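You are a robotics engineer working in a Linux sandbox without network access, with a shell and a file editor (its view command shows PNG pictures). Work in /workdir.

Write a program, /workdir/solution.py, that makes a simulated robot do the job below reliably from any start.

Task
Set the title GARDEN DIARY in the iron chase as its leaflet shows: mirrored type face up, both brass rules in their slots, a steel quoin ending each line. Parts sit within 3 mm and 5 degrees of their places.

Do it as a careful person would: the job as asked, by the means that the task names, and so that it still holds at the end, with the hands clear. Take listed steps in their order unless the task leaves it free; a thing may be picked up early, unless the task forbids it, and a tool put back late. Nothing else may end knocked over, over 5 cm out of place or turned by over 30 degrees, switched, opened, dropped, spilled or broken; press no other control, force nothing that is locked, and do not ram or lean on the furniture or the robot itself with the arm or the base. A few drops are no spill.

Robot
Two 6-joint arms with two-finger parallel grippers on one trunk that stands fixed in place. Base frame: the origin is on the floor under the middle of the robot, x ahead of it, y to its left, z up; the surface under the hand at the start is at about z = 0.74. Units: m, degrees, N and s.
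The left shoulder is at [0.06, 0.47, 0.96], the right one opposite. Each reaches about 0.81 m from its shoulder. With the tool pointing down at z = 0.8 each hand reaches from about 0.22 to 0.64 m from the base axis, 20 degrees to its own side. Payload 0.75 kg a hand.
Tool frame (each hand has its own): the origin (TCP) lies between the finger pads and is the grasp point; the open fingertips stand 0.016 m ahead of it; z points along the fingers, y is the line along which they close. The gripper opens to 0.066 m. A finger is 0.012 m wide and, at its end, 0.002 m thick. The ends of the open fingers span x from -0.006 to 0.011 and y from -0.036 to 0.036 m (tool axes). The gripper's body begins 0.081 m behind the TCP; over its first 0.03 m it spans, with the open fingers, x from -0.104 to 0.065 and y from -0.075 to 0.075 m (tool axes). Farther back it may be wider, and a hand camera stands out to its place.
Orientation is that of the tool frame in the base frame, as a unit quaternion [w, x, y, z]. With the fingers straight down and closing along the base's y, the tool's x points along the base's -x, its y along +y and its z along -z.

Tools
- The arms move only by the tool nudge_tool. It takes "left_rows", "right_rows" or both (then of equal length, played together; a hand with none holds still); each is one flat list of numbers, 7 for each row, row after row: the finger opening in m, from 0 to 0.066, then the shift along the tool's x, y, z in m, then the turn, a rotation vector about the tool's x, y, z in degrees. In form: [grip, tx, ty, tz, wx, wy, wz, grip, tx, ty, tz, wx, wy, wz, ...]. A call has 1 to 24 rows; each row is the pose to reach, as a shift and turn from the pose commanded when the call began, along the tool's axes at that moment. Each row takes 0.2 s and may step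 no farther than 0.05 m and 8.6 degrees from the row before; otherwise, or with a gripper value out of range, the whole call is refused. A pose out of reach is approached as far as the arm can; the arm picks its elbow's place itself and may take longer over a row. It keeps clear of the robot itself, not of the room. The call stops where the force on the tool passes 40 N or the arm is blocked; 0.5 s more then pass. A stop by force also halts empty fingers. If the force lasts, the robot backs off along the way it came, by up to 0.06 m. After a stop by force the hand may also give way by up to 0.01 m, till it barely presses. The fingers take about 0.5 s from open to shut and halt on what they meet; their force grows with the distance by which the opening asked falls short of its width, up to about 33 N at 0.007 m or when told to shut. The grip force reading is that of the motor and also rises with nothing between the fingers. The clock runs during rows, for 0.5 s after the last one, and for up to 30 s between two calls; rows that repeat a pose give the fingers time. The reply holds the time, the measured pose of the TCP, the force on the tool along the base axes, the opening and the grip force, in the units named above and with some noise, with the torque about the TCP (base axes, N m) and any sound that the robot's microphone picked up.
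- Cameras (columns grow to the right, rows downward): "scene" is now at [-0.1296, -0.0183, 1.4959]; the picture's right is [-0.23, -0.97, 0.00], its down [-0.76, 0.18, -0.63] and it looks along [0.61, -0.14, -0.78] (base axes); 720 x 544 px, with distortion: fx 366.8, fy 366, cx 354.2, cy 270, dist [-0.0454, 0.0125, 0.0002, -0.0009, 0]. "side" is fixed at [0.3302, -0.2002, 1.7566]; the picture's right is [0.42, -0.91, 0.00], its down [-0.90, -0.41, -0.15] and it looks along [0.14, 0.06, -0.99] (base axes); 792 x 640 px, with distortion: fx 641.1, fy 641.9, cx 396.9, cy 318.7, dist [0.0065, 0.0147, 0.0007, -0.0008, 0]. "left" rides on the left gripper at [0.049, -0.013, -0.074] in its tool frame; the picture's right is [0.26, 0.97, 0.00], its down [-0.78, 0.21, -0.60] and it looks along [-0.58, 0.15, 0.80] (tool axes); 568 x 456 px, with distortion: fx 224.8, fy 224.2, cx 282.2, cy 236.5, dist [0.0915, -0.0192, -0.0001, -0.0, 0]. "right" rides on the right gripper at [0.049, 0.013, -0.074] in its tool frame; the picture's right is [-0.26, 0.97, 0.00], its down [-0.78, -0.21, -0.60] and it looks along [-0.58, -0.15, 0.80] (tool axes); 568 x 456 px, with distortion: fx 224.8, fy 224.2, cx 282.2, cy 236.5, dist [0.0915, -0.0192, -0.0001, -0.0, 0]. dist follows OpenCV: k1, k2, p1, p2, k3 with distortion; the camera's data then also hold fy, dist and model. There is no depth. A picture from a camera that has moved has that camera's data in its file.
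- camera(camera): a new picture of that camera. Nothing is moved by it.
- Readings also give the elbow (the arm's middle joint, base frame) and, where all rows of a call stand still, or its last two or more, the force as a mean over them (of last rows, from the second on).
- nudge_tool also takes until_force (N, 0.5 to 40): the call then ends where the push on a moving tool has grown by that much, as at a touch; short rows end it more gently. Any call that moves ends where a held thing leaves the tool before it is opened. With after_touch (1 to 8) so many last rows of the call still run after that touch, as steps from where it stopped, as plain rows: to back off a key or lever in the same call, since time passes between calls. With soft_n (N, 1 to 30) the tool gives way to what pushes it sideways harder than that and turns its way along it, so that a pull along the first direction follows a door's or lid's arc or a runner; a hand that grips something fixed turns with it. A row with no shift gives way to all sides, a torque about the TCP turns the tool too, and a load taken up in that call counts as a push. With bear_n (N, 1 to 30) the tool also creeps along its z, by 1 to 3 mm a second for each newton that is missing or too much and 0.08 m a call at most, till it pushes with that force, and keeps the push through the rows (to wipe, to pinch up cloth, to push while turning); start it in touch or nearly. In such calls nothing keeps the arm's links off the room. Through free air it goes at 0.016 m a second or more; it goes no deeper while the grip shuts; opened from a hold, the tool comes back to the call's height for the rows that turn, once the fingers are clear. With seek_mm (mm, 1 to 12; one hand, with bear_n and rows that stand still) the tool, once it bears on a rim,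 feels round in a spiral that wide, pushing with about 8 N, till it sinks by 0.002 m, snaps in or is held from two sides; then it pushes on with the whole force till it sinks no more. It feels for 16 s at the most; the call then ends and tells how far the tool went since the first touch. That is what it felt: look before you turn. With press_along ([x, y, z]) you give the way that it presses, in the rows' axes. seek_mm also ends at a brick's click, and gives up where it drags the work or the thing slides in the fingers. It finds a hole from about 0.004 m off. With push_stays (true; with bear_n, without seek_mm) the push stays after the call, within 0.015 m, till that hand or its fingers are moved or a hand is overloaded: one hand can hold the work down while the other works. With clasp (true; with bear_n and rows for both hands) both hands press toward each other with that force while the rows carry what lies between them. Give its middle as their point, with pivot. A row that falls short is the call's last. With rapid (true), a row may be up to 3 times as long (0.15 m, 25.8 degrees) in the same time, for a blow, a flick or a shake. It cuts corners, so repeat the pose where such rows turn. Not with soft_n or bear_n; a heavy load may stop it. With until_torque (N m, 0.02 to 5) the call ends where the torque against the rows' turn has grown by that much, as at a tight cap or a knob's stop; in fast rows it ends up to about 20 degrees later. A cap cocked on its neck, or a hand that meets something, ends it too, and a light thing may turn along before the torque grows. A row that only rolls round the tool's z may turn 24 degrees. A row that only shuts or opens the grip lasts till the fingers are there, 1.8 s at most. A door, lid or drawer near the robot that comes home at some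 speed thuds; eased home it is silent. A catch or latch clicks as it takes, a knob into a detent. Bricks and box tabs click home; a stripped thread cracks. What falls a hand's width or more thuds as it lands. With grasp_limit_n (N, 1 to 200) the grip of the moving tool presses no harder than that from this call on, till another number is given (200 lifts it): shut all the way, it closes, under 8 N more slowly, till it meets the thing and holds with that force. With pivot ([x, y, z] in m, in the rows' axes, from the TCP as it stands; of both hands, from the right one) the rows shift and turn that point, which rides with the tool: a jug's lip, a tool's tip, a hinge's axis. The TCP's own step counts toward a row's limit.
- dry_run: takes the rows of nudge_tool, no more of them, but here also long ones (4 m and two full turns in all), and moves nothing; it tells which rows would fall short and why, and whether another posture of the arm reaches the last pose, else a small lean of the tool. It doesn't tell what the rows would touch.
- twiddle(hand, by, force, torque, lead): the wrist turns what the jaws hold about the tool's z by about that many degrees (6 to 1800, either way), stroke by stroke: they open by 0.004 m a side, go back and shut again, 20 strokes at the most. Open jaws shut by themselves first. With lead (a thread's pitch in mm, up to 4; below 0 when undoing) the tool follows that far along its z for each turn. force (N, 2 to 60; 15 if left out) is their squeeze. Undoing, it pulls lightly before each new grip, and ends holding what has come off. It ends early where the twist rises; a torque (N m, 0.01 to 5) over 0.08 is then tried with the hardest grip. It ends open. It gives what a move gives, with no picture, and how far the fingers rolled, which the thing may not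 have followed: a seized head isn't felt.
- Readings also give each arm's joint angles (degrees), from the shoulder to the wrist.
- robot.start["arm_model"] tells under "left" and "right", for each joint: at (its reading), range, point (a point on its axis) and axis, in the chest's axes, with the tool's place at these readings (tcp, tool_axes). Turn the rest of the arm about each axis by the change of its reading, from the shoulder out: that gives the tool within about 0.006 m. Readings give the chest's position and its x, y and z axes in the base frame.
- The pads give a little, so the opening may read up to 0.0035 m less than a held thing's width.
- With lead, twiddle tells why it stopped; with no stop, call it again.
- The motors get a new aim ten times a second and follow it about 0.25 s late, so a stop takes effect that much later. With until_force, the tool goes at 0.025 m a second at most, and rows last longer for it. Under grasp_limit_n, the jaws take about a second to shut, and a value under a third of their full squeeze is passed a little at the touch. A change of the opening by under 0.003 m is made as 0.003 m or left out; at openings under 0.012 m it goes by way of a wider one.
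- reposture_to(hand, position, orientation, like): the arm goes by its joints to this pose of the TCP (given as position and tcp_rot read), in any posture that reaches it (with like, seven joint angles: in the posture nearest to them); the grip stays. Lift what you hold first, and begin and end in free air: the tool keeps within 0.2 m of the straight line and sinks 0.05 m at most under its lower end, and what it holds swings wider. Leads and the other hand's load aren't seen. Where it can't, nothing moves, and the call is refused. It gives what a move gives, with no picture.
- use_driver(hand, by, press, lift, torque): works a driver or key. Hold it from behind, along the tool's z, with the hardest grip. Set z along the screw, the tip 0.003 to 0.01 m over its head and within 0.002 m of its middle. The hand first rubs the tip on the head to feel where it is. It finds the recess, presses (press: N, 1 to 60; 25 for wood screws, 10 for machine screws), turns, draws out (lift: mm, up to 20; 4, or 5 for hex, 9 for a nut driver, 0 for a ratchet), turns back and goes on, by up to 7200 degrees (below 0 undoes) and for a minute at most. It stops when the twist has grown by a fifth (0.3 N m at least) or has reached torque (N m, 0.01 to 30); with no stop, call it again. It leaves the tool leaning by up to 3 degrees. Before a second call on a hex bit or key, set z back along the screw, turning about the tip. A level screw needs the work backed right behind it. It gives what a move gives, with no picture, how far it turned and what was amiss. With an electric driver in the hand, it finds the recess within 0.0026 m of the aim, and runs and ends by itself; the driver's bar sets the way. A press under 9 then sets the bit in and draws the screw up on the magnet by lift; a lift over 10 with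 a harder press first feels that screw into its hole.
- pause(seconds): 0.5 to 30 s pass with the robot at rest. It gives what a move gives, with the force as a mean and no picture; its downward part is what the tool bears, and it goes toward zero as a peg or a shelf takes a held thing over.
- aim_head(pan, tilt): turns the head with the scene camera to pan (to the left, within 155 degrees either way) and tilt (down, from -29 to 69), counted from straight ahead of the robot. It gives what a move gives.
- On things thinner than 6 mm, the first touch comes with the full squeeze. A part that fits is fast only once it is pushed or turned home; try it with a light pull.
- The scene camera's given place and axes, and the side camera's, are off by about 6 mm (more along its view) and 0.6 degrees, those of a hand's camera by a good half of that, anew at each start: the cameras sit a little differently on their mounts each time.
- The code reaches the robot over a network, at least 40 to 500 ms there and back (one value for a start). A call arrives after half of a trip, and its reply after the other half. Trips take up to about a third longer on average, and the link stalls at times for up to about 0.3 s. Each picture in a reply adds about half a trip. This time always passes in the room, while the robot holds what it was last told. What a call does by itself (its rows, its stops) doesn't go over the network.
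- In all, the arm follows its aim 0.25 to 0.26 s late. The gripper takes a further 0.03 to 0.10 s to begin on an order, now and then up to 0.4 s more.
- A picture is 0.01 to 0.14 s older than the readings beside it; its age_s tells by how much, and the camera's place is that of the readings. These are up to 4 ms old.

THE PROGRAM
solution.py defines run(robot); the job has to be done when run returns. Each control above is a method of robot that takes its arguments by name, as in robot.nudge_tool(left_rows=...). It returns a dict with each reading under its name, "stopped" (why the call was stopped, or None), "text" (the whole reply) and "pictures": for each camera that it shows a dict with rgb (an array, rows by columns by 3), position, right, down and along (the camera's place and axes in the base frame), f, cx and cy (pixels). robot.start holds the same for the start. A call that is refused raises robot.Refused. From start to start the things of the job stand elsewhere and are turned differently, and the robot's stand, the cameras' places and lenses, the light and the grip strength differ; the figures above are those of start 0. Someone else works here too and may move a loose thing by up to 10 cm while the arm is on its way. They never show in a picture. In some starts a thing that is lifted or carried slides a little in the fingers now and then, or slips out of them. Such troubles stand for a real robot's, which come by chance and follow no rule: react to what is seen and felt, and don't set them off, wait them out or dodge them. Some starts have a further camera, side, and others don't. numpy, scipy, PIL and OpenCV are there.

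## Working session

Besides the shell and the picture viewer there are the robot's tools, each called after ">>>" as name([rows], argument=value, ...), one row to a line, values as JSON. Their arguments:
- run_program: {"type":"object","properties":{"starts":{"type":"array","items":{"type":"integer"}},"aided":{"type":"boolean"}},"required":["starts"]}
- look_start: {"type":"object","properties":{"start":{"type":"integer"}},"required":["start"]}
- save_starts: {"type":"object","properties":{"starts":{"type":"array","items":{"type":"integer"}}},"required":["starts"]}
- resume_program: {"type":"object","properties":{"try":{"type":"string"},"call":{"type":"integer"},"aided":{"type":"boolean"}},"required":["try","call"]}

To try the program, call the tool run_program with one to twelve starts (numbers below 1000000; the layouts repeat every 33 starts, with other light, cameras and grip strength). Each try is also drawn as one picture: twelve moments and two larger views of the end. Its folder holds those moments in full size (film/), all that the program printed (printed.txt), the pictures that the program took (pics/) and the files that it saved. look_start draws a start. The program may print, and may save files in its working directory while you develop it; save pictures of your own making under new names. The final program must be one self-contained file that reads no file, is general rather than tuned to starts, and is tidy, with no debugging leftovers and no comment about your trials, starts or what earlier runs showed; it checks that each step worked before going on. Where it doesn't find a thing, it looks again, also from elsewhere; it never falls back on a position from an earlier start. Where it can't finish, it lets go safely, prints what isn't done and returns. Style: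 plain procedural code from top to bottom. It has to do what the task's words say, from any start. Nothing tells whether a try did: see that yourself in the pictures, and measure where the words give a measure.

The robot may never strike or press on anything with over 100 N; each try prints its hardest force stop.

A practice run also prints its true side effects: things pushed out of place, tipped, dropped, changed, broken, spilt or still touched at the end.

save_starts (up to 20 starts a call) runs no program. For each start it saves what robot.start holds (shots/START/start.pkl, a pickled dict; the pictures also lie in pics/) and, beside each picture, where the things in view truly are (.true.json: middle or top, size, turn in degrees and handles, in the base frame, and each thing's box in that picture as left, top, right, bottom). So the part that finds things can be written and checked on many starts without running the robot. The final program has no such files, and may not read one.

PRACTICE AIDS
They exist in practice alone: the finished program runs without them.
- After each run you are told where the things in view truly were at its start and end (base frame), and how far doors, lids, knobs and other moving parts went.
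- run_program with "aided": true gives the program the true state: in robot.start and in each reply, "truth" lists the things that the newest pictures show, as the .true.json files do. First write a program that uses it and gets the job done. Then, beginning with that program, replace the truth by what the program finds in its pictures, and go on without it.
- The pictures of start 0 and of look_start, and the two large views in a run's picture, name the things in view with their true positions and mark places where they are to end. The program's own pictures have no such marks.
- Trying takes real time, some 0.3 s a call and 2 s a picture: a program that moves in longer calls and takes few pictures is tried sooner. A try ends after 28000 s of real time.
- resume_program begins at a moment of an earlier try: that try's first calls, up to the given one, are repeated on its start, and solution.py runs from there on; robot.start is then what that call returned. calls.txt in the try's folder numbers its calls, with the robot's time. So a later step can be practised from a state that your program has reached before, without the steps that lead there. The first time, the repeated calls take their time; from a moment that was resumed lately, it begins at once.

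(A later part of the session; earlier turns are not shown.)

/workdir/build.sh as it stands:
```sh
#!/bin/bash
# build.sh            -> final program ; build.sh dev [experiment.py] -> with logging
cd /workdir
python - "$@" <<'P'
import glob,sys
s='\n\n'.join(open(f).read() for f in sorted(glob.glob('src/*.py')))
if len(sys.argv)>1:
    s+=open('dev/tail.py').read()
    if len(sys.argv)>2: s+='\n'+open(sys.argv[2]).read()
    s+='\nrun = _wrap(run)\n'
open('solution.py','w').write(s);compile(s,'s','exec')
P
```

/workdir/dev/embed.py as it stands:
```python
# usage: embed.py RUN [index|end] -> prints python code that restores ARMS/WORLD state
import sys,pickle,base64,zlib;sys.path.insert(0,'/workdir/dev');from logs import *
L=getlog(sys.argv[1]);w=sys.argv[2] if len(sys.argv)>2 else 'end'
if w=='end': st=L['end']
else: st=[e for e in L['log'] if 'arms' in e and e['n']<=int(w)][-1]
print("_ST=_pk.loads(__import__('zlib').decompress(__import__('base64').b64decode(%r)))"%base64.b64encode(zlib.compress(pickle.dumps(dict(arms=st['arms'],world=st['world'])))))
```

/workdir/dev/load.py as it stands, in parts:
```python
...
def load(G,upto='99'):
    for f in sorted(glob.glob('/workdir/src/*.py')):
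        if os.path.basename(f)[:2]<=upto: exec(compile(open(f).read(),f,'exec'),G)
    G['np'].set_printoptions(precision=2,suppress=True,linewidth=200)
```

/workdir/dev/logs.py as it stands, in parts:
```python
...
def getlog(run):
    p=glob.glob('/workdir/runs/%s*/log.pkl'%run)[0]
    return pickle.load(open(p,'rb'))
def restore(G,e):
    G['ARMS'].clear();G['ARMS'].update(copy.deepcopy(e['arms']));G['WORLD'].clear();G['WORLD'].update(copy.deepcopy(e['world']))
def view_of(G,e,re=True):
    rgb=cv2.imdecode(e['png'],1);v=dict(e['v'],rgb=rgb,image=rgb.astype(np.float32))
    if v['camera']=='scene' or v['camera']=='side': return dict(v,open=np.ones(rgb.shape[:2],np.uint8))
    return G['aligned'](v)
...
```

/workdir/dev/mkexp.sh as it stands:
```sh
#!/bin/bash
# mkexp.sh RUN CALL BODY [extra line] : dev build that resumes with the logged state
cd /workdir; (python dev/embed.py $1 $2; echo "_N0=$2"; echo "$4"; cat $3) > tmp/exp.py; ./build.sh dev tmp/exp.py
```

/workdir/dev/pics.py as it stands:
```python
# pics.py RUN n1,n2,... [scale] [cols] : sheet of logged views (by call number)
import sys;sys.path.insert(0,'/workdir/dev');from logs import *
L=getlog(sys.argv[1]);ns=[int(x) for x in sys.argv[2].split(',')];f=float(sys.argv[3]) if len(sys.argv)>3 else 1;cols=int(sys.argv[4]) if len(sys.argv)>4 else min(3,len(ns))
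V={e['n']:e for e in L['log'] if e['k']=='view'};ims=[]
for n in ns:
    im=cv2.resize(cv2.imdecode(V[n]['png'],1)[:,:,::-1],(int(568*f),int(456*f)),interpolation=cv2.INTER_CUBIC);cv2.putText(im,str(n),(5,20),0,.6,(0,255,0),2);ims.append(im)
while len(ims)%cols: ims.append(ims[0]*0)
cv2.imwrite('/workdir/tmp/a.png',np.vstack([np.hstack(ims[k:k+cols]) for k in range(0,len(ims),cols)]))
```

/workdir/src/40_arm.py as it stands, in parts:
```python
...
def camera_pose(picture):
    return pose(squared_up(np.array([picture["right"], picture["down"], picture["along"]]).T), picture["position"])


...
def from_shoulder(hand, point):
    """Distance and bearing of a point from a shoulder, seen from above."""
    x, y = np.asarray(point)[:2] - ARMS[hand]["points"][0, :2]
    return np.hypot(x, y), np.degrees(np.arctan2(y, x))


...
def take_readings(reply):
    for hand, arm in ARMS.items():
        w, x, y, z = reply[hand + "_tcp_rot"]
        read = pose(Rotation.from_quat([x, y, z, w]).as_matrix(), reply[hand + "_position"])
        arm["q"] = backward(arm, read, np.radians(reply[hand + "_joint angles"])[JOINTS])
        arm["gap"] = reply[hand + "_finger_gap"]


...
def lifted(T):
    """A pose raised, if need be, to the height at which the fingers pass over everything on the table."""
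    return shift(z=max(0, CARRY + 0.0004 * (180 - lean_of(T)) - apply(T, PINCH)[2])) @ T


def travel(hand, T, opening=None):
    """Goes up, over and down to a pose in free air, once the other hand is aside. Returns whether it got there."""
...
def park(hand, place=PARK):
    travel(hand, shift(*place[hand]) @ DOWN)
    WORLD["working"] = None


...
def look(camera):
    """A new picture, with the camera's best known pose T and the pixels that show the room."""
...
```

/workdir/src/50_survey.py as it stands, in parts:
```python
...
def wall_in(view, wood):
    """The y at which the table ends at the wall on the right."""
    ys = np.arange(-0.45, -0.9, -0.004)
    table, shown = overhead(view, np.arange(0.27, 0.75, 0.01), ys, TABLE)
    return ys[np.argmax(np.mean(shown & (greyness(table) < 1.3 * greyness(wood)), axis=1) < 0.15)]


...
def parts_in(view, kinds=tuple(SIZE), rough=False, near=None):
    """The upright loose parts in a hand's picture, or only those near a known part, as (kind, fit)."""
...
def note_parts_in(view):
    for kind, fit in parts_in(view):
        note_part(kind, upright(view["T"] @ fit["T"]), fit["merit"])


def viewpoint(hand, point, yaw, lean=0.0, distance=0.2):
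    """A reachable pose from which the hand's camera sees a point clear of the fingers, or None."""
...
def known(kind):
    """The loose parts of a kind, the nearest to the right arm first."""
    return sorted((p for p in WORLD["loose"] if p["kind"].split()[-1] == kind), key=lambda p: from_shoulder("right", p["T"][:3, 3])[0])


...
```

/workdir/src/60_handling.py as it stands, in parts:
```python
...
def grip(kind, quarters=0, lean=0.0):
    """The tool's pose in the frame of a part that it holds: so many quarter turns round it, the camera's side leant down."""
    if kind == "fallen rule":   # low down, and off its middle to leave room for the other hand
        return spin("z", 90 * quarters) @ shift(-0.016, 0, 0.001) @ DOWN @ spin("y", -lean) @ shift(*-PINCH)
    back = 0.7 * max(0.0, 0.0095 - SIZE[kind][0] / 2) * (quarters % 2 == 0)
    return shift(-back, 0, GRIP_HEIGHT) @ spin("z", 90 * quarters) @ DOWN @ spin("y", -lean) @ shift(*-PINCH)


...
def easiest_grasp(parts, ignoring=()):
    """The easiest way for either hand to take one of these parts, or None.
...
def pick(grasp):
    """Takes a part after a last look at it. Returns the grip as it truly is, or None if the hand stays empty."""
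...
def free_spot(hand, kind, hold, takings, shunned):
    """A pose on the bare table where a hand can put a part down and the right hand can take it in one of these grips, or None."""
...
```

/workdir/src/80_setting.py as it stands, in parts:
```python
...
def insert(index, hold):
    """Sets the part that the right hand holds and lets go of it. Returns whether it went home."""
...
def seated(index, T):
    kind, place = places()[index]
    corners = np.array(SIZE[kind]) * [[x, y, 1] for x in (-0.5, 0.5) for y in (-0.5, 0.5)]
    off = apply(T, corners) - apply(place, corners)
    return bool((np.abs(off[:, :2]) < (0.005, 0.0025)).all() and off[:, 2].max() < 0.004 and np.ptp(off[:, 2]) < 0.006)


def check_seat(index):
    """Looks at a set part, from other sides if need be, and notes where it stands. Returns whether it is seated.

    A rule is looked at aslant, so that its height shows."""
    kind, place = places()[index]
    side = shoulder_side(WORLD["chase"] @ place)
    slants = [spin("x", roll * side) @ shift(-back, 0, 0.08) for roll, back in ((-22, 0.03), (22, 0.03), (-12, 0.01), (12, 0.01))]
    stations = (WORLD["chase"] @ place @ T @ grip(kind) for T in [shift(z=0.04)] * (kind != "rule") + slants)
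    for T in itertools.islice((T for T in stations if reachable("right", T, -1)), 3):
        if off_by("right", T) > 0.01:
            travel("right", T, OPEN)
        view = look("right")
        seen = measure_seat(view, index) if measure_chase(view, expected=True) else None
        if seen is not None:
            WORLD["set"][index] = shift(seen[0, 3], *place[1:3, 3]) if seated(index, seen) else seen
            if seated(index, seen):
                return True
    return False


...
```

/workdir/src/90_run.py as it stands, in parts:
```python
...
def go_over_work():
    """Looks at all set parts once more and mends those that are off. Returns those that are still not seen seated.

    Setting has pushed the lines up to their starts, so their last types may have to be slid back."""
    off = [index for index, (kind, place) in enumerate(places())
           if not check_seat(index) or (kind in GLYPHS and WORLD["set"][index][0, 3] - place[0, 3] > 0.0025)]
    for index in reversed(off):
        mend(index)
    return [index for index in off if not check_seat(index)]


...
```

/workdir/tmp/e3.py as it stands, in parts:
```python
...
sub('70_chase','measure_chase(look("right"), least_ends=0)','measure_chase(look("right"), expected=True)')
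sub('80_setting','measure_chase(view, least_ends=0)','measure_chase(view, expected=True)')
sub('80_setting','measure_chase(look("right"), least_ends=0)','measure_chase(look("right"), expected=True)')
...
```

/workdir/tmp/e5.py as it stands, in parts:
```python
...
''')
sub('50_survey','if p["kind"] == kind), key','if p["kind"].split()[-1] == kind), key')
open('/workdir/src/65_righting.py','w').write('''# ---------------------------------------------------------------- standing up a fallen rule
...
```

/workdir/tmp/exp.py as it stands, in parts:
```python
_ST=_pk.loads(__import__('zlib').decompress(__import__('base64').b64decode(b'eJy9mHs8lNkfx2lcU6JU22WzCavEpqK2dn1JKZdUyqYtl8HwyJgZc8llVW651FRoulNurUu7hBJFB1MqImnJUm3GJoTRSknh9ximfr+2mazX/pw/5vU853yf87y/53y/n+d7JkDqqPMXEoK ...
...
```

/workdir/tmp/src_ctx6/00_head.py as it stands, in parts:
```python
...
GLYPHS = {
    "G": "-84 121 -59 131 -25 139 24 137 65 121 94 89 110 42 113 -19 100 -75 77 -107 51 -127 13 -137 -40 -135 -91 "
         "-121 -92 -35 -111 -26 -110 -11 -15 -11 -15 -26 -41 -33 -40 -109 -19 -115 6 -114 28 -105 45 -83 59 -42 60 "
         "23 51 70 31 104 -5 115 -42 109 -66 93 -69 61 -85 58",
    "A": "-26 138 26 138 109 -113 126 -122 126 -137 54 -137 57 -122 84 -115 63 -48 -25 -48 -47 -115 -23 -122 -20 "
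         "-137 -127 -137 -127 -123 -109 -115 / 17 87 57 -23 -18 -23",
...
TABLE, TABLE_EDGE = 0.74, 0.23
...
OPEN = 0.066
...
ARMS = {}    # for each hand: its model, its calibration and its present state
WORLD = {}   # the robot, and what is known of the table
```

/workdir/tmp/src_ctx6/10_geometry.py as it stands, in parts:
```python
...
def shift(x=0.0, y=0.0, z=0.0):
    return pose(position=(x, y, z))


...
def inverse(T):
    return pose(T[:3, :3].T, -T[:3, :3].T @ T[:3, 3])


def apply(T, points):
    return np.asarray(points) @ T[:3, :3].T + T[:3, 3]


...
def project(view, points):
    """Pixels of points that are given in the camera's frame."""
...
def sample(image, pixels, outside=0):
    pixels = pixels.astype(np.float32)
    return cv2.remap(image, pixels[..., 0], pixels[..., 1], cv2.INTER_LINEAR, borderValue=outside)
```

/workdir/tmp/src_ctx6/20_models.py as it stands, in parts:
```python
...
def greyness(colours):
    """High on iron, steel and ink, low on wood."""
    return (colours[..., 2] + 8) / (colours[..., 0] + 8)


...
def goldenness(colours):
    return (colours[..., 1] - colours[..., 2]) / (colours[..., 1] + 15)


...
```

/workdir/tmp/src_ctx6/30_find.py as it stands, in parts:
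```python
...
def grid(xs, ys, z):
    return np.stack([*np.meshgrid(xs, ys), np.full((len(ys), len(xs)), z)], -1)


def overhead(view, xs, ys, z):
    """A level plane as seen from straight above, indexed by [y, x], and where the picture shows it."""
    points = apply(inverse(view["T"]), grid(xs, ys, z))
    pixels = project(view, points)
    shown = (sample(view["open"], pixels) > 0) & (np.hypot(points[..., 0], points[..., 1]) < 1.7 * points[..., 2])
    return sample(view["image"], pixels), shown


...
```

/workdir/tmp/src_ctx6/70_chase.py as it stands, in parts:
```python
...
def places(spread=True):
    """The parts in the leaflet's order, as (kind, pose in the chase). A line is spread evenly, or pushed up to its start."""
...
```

View /workdir/tmp/a.png

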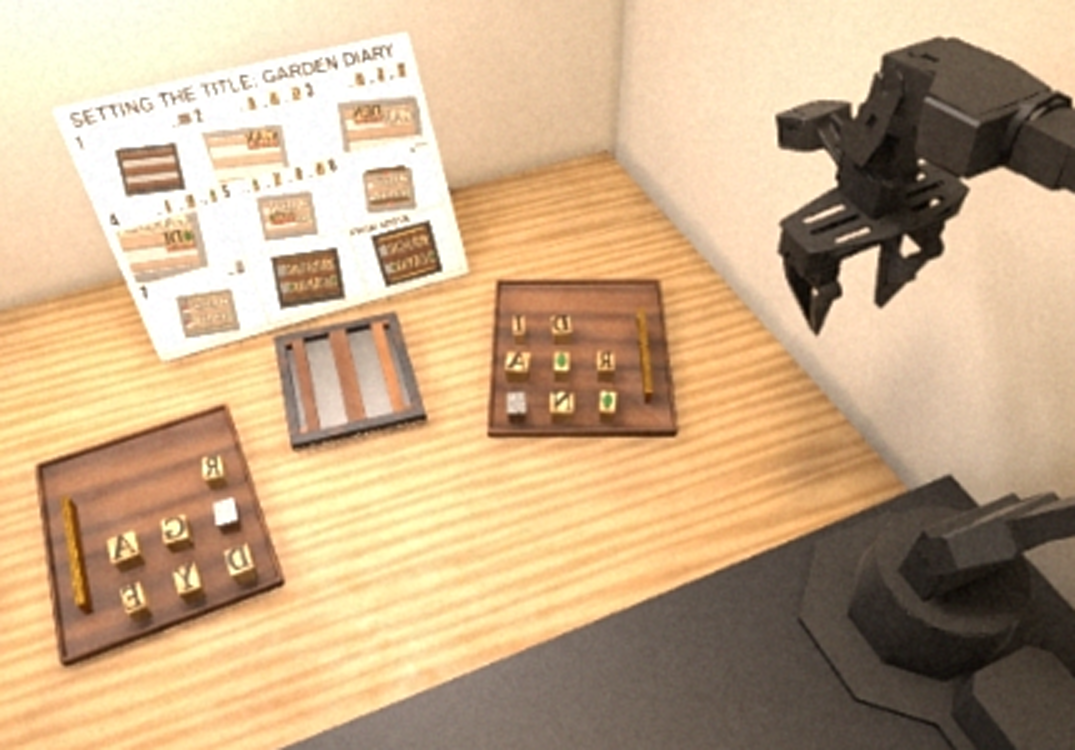

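>>> save_starts(starts=[300,301,302,303,304,305,306,307,308,309,310,311,312,313,314,315,316,317,318,319])

```text
shots/300: start.pkl, pics/000_scene.true.json, pics/000_right.true.json, pics/000_left.true.json, pics/000_side.true.json
shots/301: start.pkl, pics/000_scene.true.json, pics/000_right.true.json, pics/000_left.true.json, pics/000_side.true.json
shots/302: start.pkl, pics/000_scene.true.json, pics/000_right.true.json, pics/000_left.true.json, pics/000_side.true.json
shots/303: start.pkl, pics/000_scene.true.json, pics/000_right.true.json, pics/000_left.true.json, pics/000_side.true.json
shots/304: start.pkl, pics/000_scene.true.json, pics/000_right.true.json, pics/000_left.true.json, pics/000_side.true.json
shots/305: start.pkl, pics/000_scene.true.json, pics/000_right.true.json, pics/000_left.true.json, pics/000_side.true.json
shots/306: start.pkl, pics/000_scene.true.json, pics/000_right.true.json, pics/000_left.true.json, pics/000_side.true.json
shots/307: start.pkl, pics/000_scene.true.json, pics/000_right.true.json, pics/000_left.true.json, pics/000_side.true.json
shots/308: start.pkl, pics/000_scene.true.json, pics/000_right.true.json, pics/000_left.true.json, pics/000_side.true.json
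shots/309: start.pkl, pics/000_scene.true.json, pics/000_right.true.json, pics/000_left.true.json, pics/000_side.true.json
shots/310: start.pkl, pics/000_scene.true.json, pics/000_right.true.json, pics/000_left.true.json, pics/000_side.true.json
shots/311: start.pkl, pics/000_scene.true.json, pics/000_right.true.json, pics/000_left.true.json, pics/000_side.true.json
shots/312: start.pkl, pics/000_scene.true.json, pics/000_right.true.json, pics/000_left.true.json, pics/000_side.true.json
shots/313: start.pkl, pics/000_scene.true.json, pics/000_right.true.json, pics/000_left.true.json, pics/000_side.true.json
shots/314: start.pkl, pics/000_scene.true.json, pics/000_right.true.json, pics/000_left.true.json, pics/000_side.true.json
shots/315: start.pkl, pics/000_scene.true.json, pics/000_right.true.json, pics/000_left.true.json, pics/000_side.true.json
shots/316: start.pkl, pics/000_scene.true.json, pics/000_right.true.json, pics/000_left.true.json, pics/000_side.true.json
shots/317: start.pkl, pics/000_scene.true.json, pics/000_right.true.json, pics/000_left.true.json, pics/000_side.true.json
shots/318: start.pkl, pics/000_scene.true.json, pics/000_right.true.json, pics/000_left.true.json, pics/000_side.true.json
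shots/319: start.pkl, pics/000_scene.true.json, pics/000_right.true.json, pics/000_left.true.json, pics/000_side.true.json
```

```bash
cd /workdir && export OPENBLAS_NUM_THREADS=1 && ls shots | tr '\n' ' '; cat > tmp/s2.py <<'E'
import sys;sys.path.insert(0,'/workdir/dev');from load import *;load(globals());from logs import *
S=[]
for r in sorted(glob.glob('runs/02[0134]*')+glob.glob('runs/03*')):
    if not os.path.exists(r+'/log.pkl'): continue
    L=getlog(os.path.basename(r))['log'];e=[e for e in L if e['k']=='view' and e['v']['camera']=='scene']
    if e: S.append((os.path.basename(r),int(r.split('start')[1]),view_of(globals(),e[0])))
for d in sorted(glob.glob('shots/*'),key=lambda d:int(d[6:])):
    st=pickle.load(open(d+'/start.pkl','rb'));p=st['pictures']['scene']
    S.append((d,int(d[6:]),dict(p,camera='scene',image=p['rgb'].astype(np.float32),T=camera_pose(p),open=np.ones(p['rgb'].shape[:2],np.uint8))))
pickle.dump([(a,b,{k:x for k,x in v.items() if k not in('image','open')}) for a,b,v in S],open('tmp/scenes.pkl','wb'))
print(len(S))
E
python3 tmp/s2.py
```

```text
0 1 10 11 12 13 14 15 16 17 18 19 2 20 21 22 23 24 25 26 27 28 29 3 30 300 301 302 303 304 305 306 307 308 309 31 310 311 312 313 314 315 316 317 318 319 32 4 5 6 7 8 9 97
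```

```bash
cd /workdir && export OPENBLAS_NUM_THREADS=1 && cat > tmp/s3.py <<'E'
import sys;sys.path.insert(0,'/workdir/dev');from load import *;load(globals());from logs import *
S=pickle.load(open('tmp/scenes.pkl','rb'));R={}
for a,s,v in S:
    v=dict(v,image=v['rgb'].astype(np.float32),open=np.ones(v['rgb'].shape[:2],np.uint8))
    wood = np.median(overhead(v, np.arange(0.245, 0.29, 0.005), np.arange(-0.45, 0.2, 0.005), TABLE)[0], axis=(0, 1))
    ys = np.arange(-0.45, -0.9, -0.004)
    table, shown = overhead(v, np.arange(0.27, 0.75, 0.01), ys, TABLE)
    w=np.median(table[(ys<-0.73)&(ys>-0.8)][shown[(ys<-0.73)&(ys>-0.8)]],axis=0)
    new=ys[np.argmax(np.mean(shown & (goldenness(table) > goldenness(wood)-0.11), axis=1) < 0.15)]
    R.setdefault(s%33,[]).append((s,round(wall_in(v,wood)*1000),round(new*1000),goldenness(wood),goldenness(w),greyness(w)/greyness(wood),wood[0],wood[1]))
for k in sorted(R): print(k,' '.join('%d:%d/%d'%r[:3] for r in R[k]))
A=np.array([r for k in R for r in R[k]])
for name,x in (('gw',A[:,3]),('gwall',A[:,4]),('diff',A[:,3]-A[:,4]),('ratio',A[:,4]/A[:,3]),('grey ratio',A[:,5]),('R',A[:,6]),('G',A[:,7])): print(name,np.percentile(x,[0,2,10,50,90,98,100]))
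E
python3 tmp/s3.py
```

```text
0 99:-682/-678 132:-678/-678 165:-678/-678 0:-710/-710
1 100:-670/-666 133:-682/-682 166:-686/-686 1:-674/-670
2 101:-626/-626 134:-622/-622 167:-630/-630 200:-642/-642 2:-634/-634
3 102:-650/-646 135:-638/-638 168:-618/-618 201:-450/-650 3:-618/-618 300:-650/-650
4 103:-682/-682 136:-686/-682 169:-678/-678 4:-686/-686 301:-686/-686
5 104:-674/-674 203:-686/-686 5:-678/-678 302:-670/-670
6 204:-630/-630 6:-630/-630 303:-642/-642
7 205:-634/-634 7:-634/-634 304:-622/-622
8 140:-702/-702 173:-686/-682 206:-694/-694 8:-694/-690 305:-670/-670
9 207:-690/-690 9:-686/-686 306:-698/-698
10 208:-626/-626 10:-626/-622 307:-630/-630
11 209:-634/-634 11:-646/-646 308:-642/-642
12 144:-678/-674 177:-678/-678 12:-678/-678 309:-698/-698
13 13:-682/-678 310:-670/-670
14 14:-706/-706 311:-686/-686
15 15:-702/-702 312:-678/-678
16 16:-686/-686 313:-690/-690
17 182:-690/-690 17:-690/-690 314:-682/-682
18 150:-650/-650 183:-610/-610 18:-634/-634 315:-626/-626
19 19:-630/-630 316:-626/-626
20 152:-638/-638 185:-638/-638 218:-638/-638 20:-626/-626 317:-634/-634
21 21:-686/-686 318:-698/-698
22 154:-670/-670 187:-678/-678 220:-674/-670 22:-674/-670 319:-690/-690
23 23:-694/-694
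24 24:-686/-686
25 157:-606/-602 190:-634/-634 25:-634/-630
26 26:-682/-682
27 27:-690/-690
28 193:-662/-662 226:-686/-686 28:-682/-682
29 29:-702/-702
30 30:-626/-626
31 31:-690/-690
32 164:-678/-674 197:-694/-694 32:-674/-674
gw [0.22 0.25 0.26 0.29 0.32 0.33 0.34]
gwall [0.06 0.07 0.09 0.13 0.15 0.17 0.18]
diff [0.13 0.14 0.15 0.17 0.19 0.2  0.2 ]
ratio [0.24 0.26 0.33 0.42 0.48 0.52 0.55]
grey ratio [1.27 1.33 1.38 1.45 1.5  1.54 1.56]
R [146.85 168.69 179.54 202.92 228.28 250.79 254.11]
G [109.45 130.72 139.09 155.97 183.22 195.42 213.4 ]
```

```bash
cd /workdir && export OPENBLAS_NUM_THREADS=1 && python3 - <<'E'
import sys;sys.path.insert(0,'/workdir/dev');from edit import *
sub('50_survey','(greyness(table) < 1.3 * greyness(wood))','(goldenness(table) > goldenness(wood) - 0.09)')
sub('90_run','''           if not check_seat(index) or (kind in GLYPHS and WORLD["set"][index][0, 3] - place[0, 3] > 0.0025)]''',
'''           if not check_seat(index) or (kind in GLYPHS and WORLD["set"][index][0, 3] - place[0, 3] > 0.002)]''')
sub('80_setting','''            WORLD["set"][index] = shift(seen[0, 3], *place[1:3, 3]) if seated(index, seen) else seen
''','''            along = min(seen[0, 3], places(spread=False)[index][1][0, 3])
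            WORLD["set"][index] = shift(along, *place[1:3, 3]) if seated(index, seen) else seen
''')
E
python3 tmp/s3.py | head -33 | tr ' ' '\n' | grep : | awk -F'[:/]' '{d=$2-$3; if (d>4||d<-4) print}'; cat > tmp/ex.py <<'E'
# last looks at rules on the bare table under other exposures
import sys;sys.path.insert(0,'/workdir/dev');from load import *;load(globals());from logs import *
for r in sorted(os.path.basename(x) for x in glob.glob('runs/02[34]*')+glob.glob('runs/03*')):
    L=getlog(r)['log']
    for i,e in enumerate(L):
        if e['k']=='in' and e['name']=='pick' and e['a'][0]['part']['kind']=='rule' and e['a'][0]['part']['T'][2,3]<0.741:
            ve=next(x for x in L[i:] if x['k']=='view');restore(globals(),ve);v=view_of(globals(),ve);part=e['a'][0]['part']
            P=apply(inverse(v['T'])@part['T'],grid(np.linspace(-.07,.07,15),np.array([-.03,.03]),0))
            col=np.median(sample(v['image'],project(v,P)).reshape(-1,3),0);out=[]
            for G in (None,120,200,220,235,245):
                g=1 if G is None else G/col[1]
                w=dict(v,image=np.clip(v['image']*g,0,255));s=parts_in(w,near=part)
                out.append('%.2f/%d'%(s[0][1]['share'],s[0][1]['count']) if s and s[0][0]=='rule' else s[0][0] if s else '-')
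            print(r[9:],ve['n'],col.round(),*out)
E
python3 tmp/ex.py
```

```text
165 394 [135. 102.  65.] 0.92/234 0.93/234 0.73/191 0.68/235 - -
183 340 [152. 119.  81.] 0.96/237 0.95/236 0.91/226 0.88/219 0.75/189 0.71/178
183 375 [120.  90.  57.] 0.88/189 0.88/188 0.73/160 - - -
166 352 [168. 124.  77.] 0.92/228 0.92/228 0.77/191 0.79/197 0.80/198 0.82/204
166 380 [167. 126.  79.] 0.67/168 0.67/168 0.69/172 0.63/160 0.61/155 0.50/128
169 374 [197. 143.  91.] 0.90/238 0.92/237 0.91/240 0.85/224 0.84/223 0.77/205
173 357 [151. 122.  85.] 0.84/193 0.85/194 0.77/187 0.79/184 0.80/191 0.88/211
173 408 [172. 140.  99.] 0.89/218 0.90/221 0.75/158 0.53/132 0.73/184 0.74/186
173 456 [170. 139.  97.] 0.85/210 0.87/213 0.80/196 0.74/183 0.66/164 0.60/150
173 502 [154. 123.  87.] 0.93/229 0.92/228 0.70/173 0.64/157 0.79/197 0.79/197
173 549 [152. 120.  84.] 0.95/234 0.95/234 0.55/137 0.63/156 0.66/164 0.76/187
177 381 [152. 115.  80.] 0.88/219 0.89/220 0.83/206 0.86/213 0.81/201 0.80/198
182 360 [147. 117.  77.] 0.89/220 0.90/222 0.85/210 0.85/210 0.81/199 0.79/197
187 382 [164. 123.  80.] 0.93/239 0.93/239 0.90/231 0.81/212 0.83/219 0.77/204
190 347 [151. 110.  74.] 0.74/188 0.74/188 0.83/213 0.82/212 0.75/199 0.70/186
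190 378 [144. 103.  65.] 0.87/215 0.85/211 0.68/169 0.61/151 0.56/140 0.55/137
193 376 [183. 145.  95.] 0.97/198 0.96/196 0.87/181 0.82/172 0.74/159 0.68/157
197 404 [177. 129.  79.] 0.86/229 0.85/225 0.85/225 0.81/214 0.76/203 0.75/200
200 385 [178. 137.  89.] 0.92/186 0.93/188 0.84/178 0.83/167 0.73/146 0.61/122
203 334 [141. 111.  71.] 0.82/205 0.83/207 0.83/206 0.82/202 0.78/194 0.76/191
204 368 [164. 124.  78.] 0.83/212 0.84/213 0.77/204 0.78/208 0.76/204 0.79/212
205 370 [183. 145. 101.] 0.97/193 0.95/190 0.88/179 0.76/158 0.73/153 0.77/160
206 340 [177. 142.  99.] 0.90/222 0.92/226 0.83/205 0.88/217 0.85/212 0.78/194
207 375 [191. 148.  99.] 0.99/244 0.99/245 0.89/220 0.85/211 0.81/201 0.76/192
208 364 [173. 136.  92.] 0.72/187 0.68/179 0.70/177 0.59/155 0.70/220 0.66/210
209 387 [145. 111.  73.] 0.91/224 0.84/210 0.91/226 0.89/222 0.78/196 0.70/176
209 419 [142. 111.  72.] 0.74/158 0.62/130 0.63/129 0.68/141 0.64/134 0.52/109
218 402 [116.  86.  55.] 0.83/206 0.80/200 0.78/194 0.85/212 0.81/199 0.61/153
220 369 [163. 130.  86.] 0.85/171 0.86/173 0.83/167 0.78/156 0.72/145 0.72/144
226 391 [141. 116.  81.] 0.86/215 0.86/215 0.83/209 0.81/203 0.76/193 0.74/188
```

```bash
cd /workdir && export OPENBLAS_NUM_THREADS=1 && cat > tmp/sl.py <<'E'
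import sys;sys.path.insert(0,'/workdir/dev');from load import *;load(globals());from logs import *
for r in sorted(os.path.basename(x) for x in glob.glob('runs/0[123]*')):
    if not os.path.exists('runs/%s/log.pkl'%r): continue
    try: L=getlog(r)['log']
    except Exception: continue
    last=None
    for i,e in enumerate(L):
        if not isinstance(e,dict): break
        if e.get('k')=='in' and e['name']=='pick' and isinstance(e['a'][0],dict) and 'part' in e['a'][0]: last=e['a'][0]
        if e.get('k')=='call' and 'held thing' in str(e['r'].get('stopped')):
            h='left' if 'left hand' in e['r']['stopped'] else 'right'
            print(r,e['n'],h,last and last['part']['kind'],last and last['part']['T'][:3,3]*1000,np.array(e['r'][h+'_position'])*1000,e['r']['stopped'][:18],len(e['kw'][h+'_rows'])//7, e['text'][-120:].replace('\n','|'))
E
python3 tmp/sl.py | cut -c1-260; python3 dev/tr.py 030_start207 55 70 m | cut -c1-150
```

```text
016_start9 339 left None None [506.9 214.4 826.9] stopped in row 4 ( 19 lt: [-12.1, 50.0]|stopped in row 4 (left hand): the held thing left the tool; the commanded pose is now the measured one
017_start9 321 right None None [ 436.3 -503.   822.8] stopped in row 4 ( 18 t: [-12.1, 50.0]|stopped in row 4 (right hand): the held thing left the tool; the commanded pose is now the measured one
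018_start9 351 right None None [ 433.3 -505.9  820.7] stopped in row 6 ( 6 t: [-12.1, 50.0]|stopped in row 6 (right hand): the held thing left the tool; the commanded pose is now the measured one
020_start100 51 right None None [ 421.4 -183.1  772.2] stopped in row 6 ( 6 t: [-12.1, 50.0]|stopped in row 6 (right hand): the held thing left the tool; the commanded pose is now the measured one
020_start101 378 right None None [ 596.8 -462.3  825.3] stopped in row 4 ( 20 t: [-11.9, 50.0]|stopped in row 4 (right hand): the held thing left the tool; the commanded pose is now the measured one
020_start102 72 right None None [ 586.3 -109.4  771.8] stopped in row 4 ( 5 t: [-12.1, 50.1]|stopped in row 4 (right hand): the held thing left the tool; the commanded pose is now the measured one
020_start102 87 right None None [ 589.5 -109.6  772.9] stopped in row 4 ( 5 t: [-12.1, 50.1]|stopped in row 4 (right hand): the held thing left the tool; the commanded pose is now the measured one
020_start102 100 right None None [ 584.1 -110.4  772. ] stopped in row 4 ( 5 t: [-12.1, 50.1]|stopped in row 4 (right hand): the held thing left the tool; the commanded pose is now the measured one
020_start102 112 right None None [ 591.4 -113.   769.8] stopped in row 4 ( 5 t: [-12.1, 50.1]|stopped in row 4 (right hand): the held thing left the tool; the commanded pose is now the measured one
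020_start102 129 right None None [ 592.3 -113.2  769.9] stopped in row 4 ( 5 t: [-12.1, 50.1]|stopped in row 4 (right hand): the held thing left the tool; the commanded pose is now the measured one
021_start134 609 right quoin [291.45 -43.75 740.  ] [310.5 -46.8 821.3] stopped in row 5 ( 20 t: [-11.9, 49.9]|stopped in row 5 (right hand): the held thing left the tool; the commanded pose is now the measured one
024_start166 401 right quoin [ 468.2 -337.1  744. ] [ 458.8 -320.9  822.4] stopped in row 5 ( 18 t: [-11.9, 49.9]|stopped in row 5 (right hand): the held thing left the tool; the commanded pose is now the measured one
024_start168 48 right None None [ 489.2 -179.6  770. ] stopped in row 4 ( 11 t: [-12.0, 49.9]|stopped in row 4 (right hand): the held thing left the tool; the commanded pose is now the measured one
030_start207 60 left G [482.84 106.87 744.  ] [268.1   9.9 797.6] stopped in row 17  17 t: [-12.1, 50.0]|stopped in row 17 (left hand): the held thing left the tool; the commanded pose is now the measured one
030_start207 343 right rule [ 424.65 -509.61  744.  ] [ 456.9 -369.1  823.2] stopped in row 8 ( 17 t: [-12.1, 50.0]|stopped in row 8 (right hand): the held thing left the tool; the commanded pose is now the measured one
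55   mv l 7 [483 107 759] err [-0.1  1.  -2.1] [0.4 0.4 0.3] gap 50.0
56   mv l 7 [483 107 759] err [-0.2 -0.5 -2.7] [ 0.   0.4 -0.3] gap 50.0
57   mv l 7 [483 107 759] err [ 2.7 -1.2  2.3] [-0.2 -0.6  0.5] gap 50.0
58   mv l 7 [483 107 759] err [-0.2 -2.4  1.5] [-0.4  0.  -0.6] gap 50.0
58 < settle True
59   mv l 0 [482 105 760] err [0. 0. 0.] [0. 0. 0.] gap 30.8
59 < pick (6.3,0.0,30.3|0.0 ln179.6)
59 > put_down left G
60 STOP stopped in row 17 (left hand): the held thing left the tool; the commanded pose is now the measured one
60   mv l 5 [273   0 785] err [0.3 1.  0.1] [ 0.  -0.2 -0.2] gap 0.0
60 < put_down None
60 > search G 1
62   mv l 5 [294 -22 875] err [ 1.8 -0.1  7.7] [-0.5 -0.3 -0. ] gap 66.0
63 VIEW left
63 < search None
63 > search G 1
63 < search None
63 > pick right G(265.2,4.4,740.0|135.4 ln0.0) ln0 plain
64   mv l 5 [336 300 904] err [-1.3 -1.   1. ] [-1.  -0.2  0.5] gap 66.0
66   mv r 5 [265   4 788] err [-0.6  2.  -4.7] [-0.1  0.4  0.7] gap 50.2
67 VIEW right
68   mv r 1 [262   4 782] err [ 2.  -1.  -0.8] [-0.1  0.3 -0.4] gap 50.2
69   mv r 7 [262   4 758] err [ 1.2 -0.6  1. ] [ 0.1  0.1 -0.5] gap 50.2
69 < settle True
70   mv r 0 [263   4 758] err [0. 0. 0.] [0. 0. 0.] gap 30.8
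70 < pick (2.7,0.0,29.8|0.0 ln179.9)
70 < fetch (2.7,0.0,29.8|0.0 ln179.9)
70 > insert 0 (2.7,0.0,29.8|0.0 ln179.9)
```

```bash
cd /workdir && export OPENBLAS_NUM_THREADS=1; python3 dev/tr.py 030_start203 50 54 | head; cat > tmp/drop_body.py <<'E'
def run(robot):
    ARMS.update(_ST['arms']); WORLD.update(_ST['world']); WORLD.update(robot=robot)
    rng = np.random.default_rng(1)
    for n, kind in enumerate(['I', 'leaf', 'N', 'A', 'R', 'D', 'leaf'] * 3):
        parts = [p for p in known(kind) if p['T'][1, 3] < -0.1]
        grasp = easiest_grasp(parts) if parts else None
        if grasp is None or grasp['hand'] != 'right': continue
        hold = pick(grasp)
        if hold is None: continue
        spot = free_spot('right', kind, hold, [grip(kind)], [shift(0.3, y) for y in np.arange(-0.14, 0.2, 0.03)] + [p['T'] @ shift(*d) for p in WORLD['loose'] for d in ((0.02, 0), (-0.02, 0), (0, 0.02), (0, -0.02))] + _LOST)
        if spot is None: spot = free_spot('right', kind, hold, [grip(kind)], _LOST)
        a = rng.uniform(0, 2 * np.pi); speed = 0.035 * (n % 3 != 2); d = np.array([np.cos(a) * 0.5, np.sin(a), 0]); d *= speed / np.linalg.norm(d)
        travel('right', lifted(shift(*-2.5 * d) @ spot @ hold))
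        arm = ARMS['right']; R = arm['aim'][:3, :3]
        rows = [[0.0 if i < 3 else 0.04, *(R.T @ (d * (i + 1))), 0, 0, 0] for i in range(5)]
        reply = robot.nudge_tool(right_rows=np.ravel(rows).tolist()); take_readings(reply)
        arm['aim'] = shift(*5 * d) @ arm['aim']; arm['opening'] = 0.04
        before = len(known(kind))
        T = viewpoint('right', spot[:3, 3] + [0, 0, 0.02], from_shoulder('right', spot[:3, 3])[1])
        travel('right', T, OPEN); note_parts_in(look('right'))
        ok = len(known(kind)) > before
        if not ok: _LOST.append(spot); _LOST.append(shift(*d) @ spot)
        print(kind, 'speed', speed, 'upright' if ok else 'NOT FOUND', robot.n, spot[:2, 3])
    park('right')
_LOST = []
E
dev/mkexp.sh 030_start203 52 tmp/drop_body.py
```

```text
52 VIEW right
52 < chase True (420.6,-162.1,744.3|-95.6 ln0.7)
52 < chase True (420.6,-162.1,744.3|-95.6 ln0.7)
52 < find_chase None
52 < draw_chase_near None
52 > set_part 0
52 > fetch G
52 > search G 1
52 < search None
52 > pick left G(456.1,82.7,744.0|-74.8 ln0.0) ln0
```

>>> resume_program(try="030_start203", call=52)

```text
start 203: the program ran to its end; ended at 511 s after 135 calls; force stops 0; side effects: none; picture: runs/032_start203/film.png
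truly, at the start (base frame, m): iron chase middle [0.521, -0.162, 0.748], turned -91.0 degrees; letter g type middle [0.447, 0.08, 0.756], turned -76.0 degrees; letter a type middle [0.393, -0.344, 0.756], turned -88.0 degrees; letter r type middle [0.529, 0.051, 0.756], turned -78.0 degrees; letter d type middle [0.468, -0.389, 0.756], turned -77.0 degrees; letter e type middle [0.365, 0.109, 0.756], turned -67.0 degrees; letter n type middle [0.333, -0.406, 0.756], turned -84.0 degrees; leaf ornament middle [0.34, -0.46, 0.756], turned -89.0 degrees; letter d type middle [0.4, 0.007, 0.756], turned -71.0 degrees; letter i type middle [0.461, -0.335, 0.756], turned -78.0 degrees; letter a type middle [0.429, 0.131, 0.756], turned -69.0 degrees; letter r type middle [0.407, -0.451, 0.756], turned -84.0 degrees; letter y type middle [0.383, 0.058, 0.756], turned -71.0 degrees; leaf ornament middle [0.4, -0.398, 0.756], turned -84.0 degrees; brass rule middle [0.435, -0.498, 0.756], turned 7.0 degrees; steel quoin middle [0.465, 0.029, 0.755], turned -75.0 degrees
truly, at the end (base frame, m): iron chase middle [0.415, -0.16, 0.748], turned -95.0 degrees; letter g type middle [0.447, 0.08, 0.756], turned -76.0 degrees; letter a type middle [0.359, -0.293, 0.756], turned -105.0 degrees; letter r type middle [0.529, 0.051, 0.756], turned -78.0 degrees; letter d type middle [0.277, -0.106, 0.751], turned -49.0 degrees; letter e type middle [0.365, 0.109, 0.756], turned -67.0 degrees; letter n type middle [0.271, -0.228, 0.752], turned -130.0 degrees; leaf ornament middle [0.245, -0.376, 0.749], turned 8.0 degrees; letter d type middle [0.4, 0.007, 0.756], turned -71.0 degrees; letter i type middle [0.252, -0.272, 0.746], turned 11.0 degrees; letter a type middle [0.429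, 0.131, 0.756], turned -69.0 degrees; letter r type middle [0.288, -0.444, 0.752], turned -2.0 degrees; letter y type middle [0.383, 0.058, 0.756], turned -71.0 degrees; leaf ornament middle [0.268, -0.043, 0.749], turned 43.0 degrees; brass rule middle [0.436, -0.498, 0.756], turned 7.0 degrees; steel quoin middle [0.465, 0.029, 0.755], turned -75.0 degrees
I speed 0.035 NOT FOUND 62 [ 0.28 -0.27]
leaf speed 0.035 NOT FOUND 72 [ 0.26 -0.36]
N speed 0.0 upright 83 [ 0.29 -0.19]
A speed 0.035 upright 94 [ 0.35 -0.28]
R speed 0.035 upright 104 [ 0.29 -0.45]
D speed 0.0 upright 113 [ 0.26 -0.1 ]
leaf speed 0.035 NOT FOUND 124 [ 0.26 -0.01]
N speed 0.035 upright 135 [ 0.29 -0.19]
A speed 0.035 NOT FOUND 146 [ 0.35 -0.28]
R speed 0.0 upright 155 [ 0.29 -0.45]
D speed 0.035 NOT FOUND 164 [ 0.26 -0.12]
N speed 0.035 upright 177 [ 0.28 -0.21]
R speed 0.035 upright 186 [ 0.29 -0.45]
calls 187 pics 26 real 348 cpu 97
```

```bash
cd /workdir && export OPENBLAS_NUM_THREADS=1; python3 dev/pics.py 032 62,72,124,146,164,186 0.9 3
```

```text
(no output)
```

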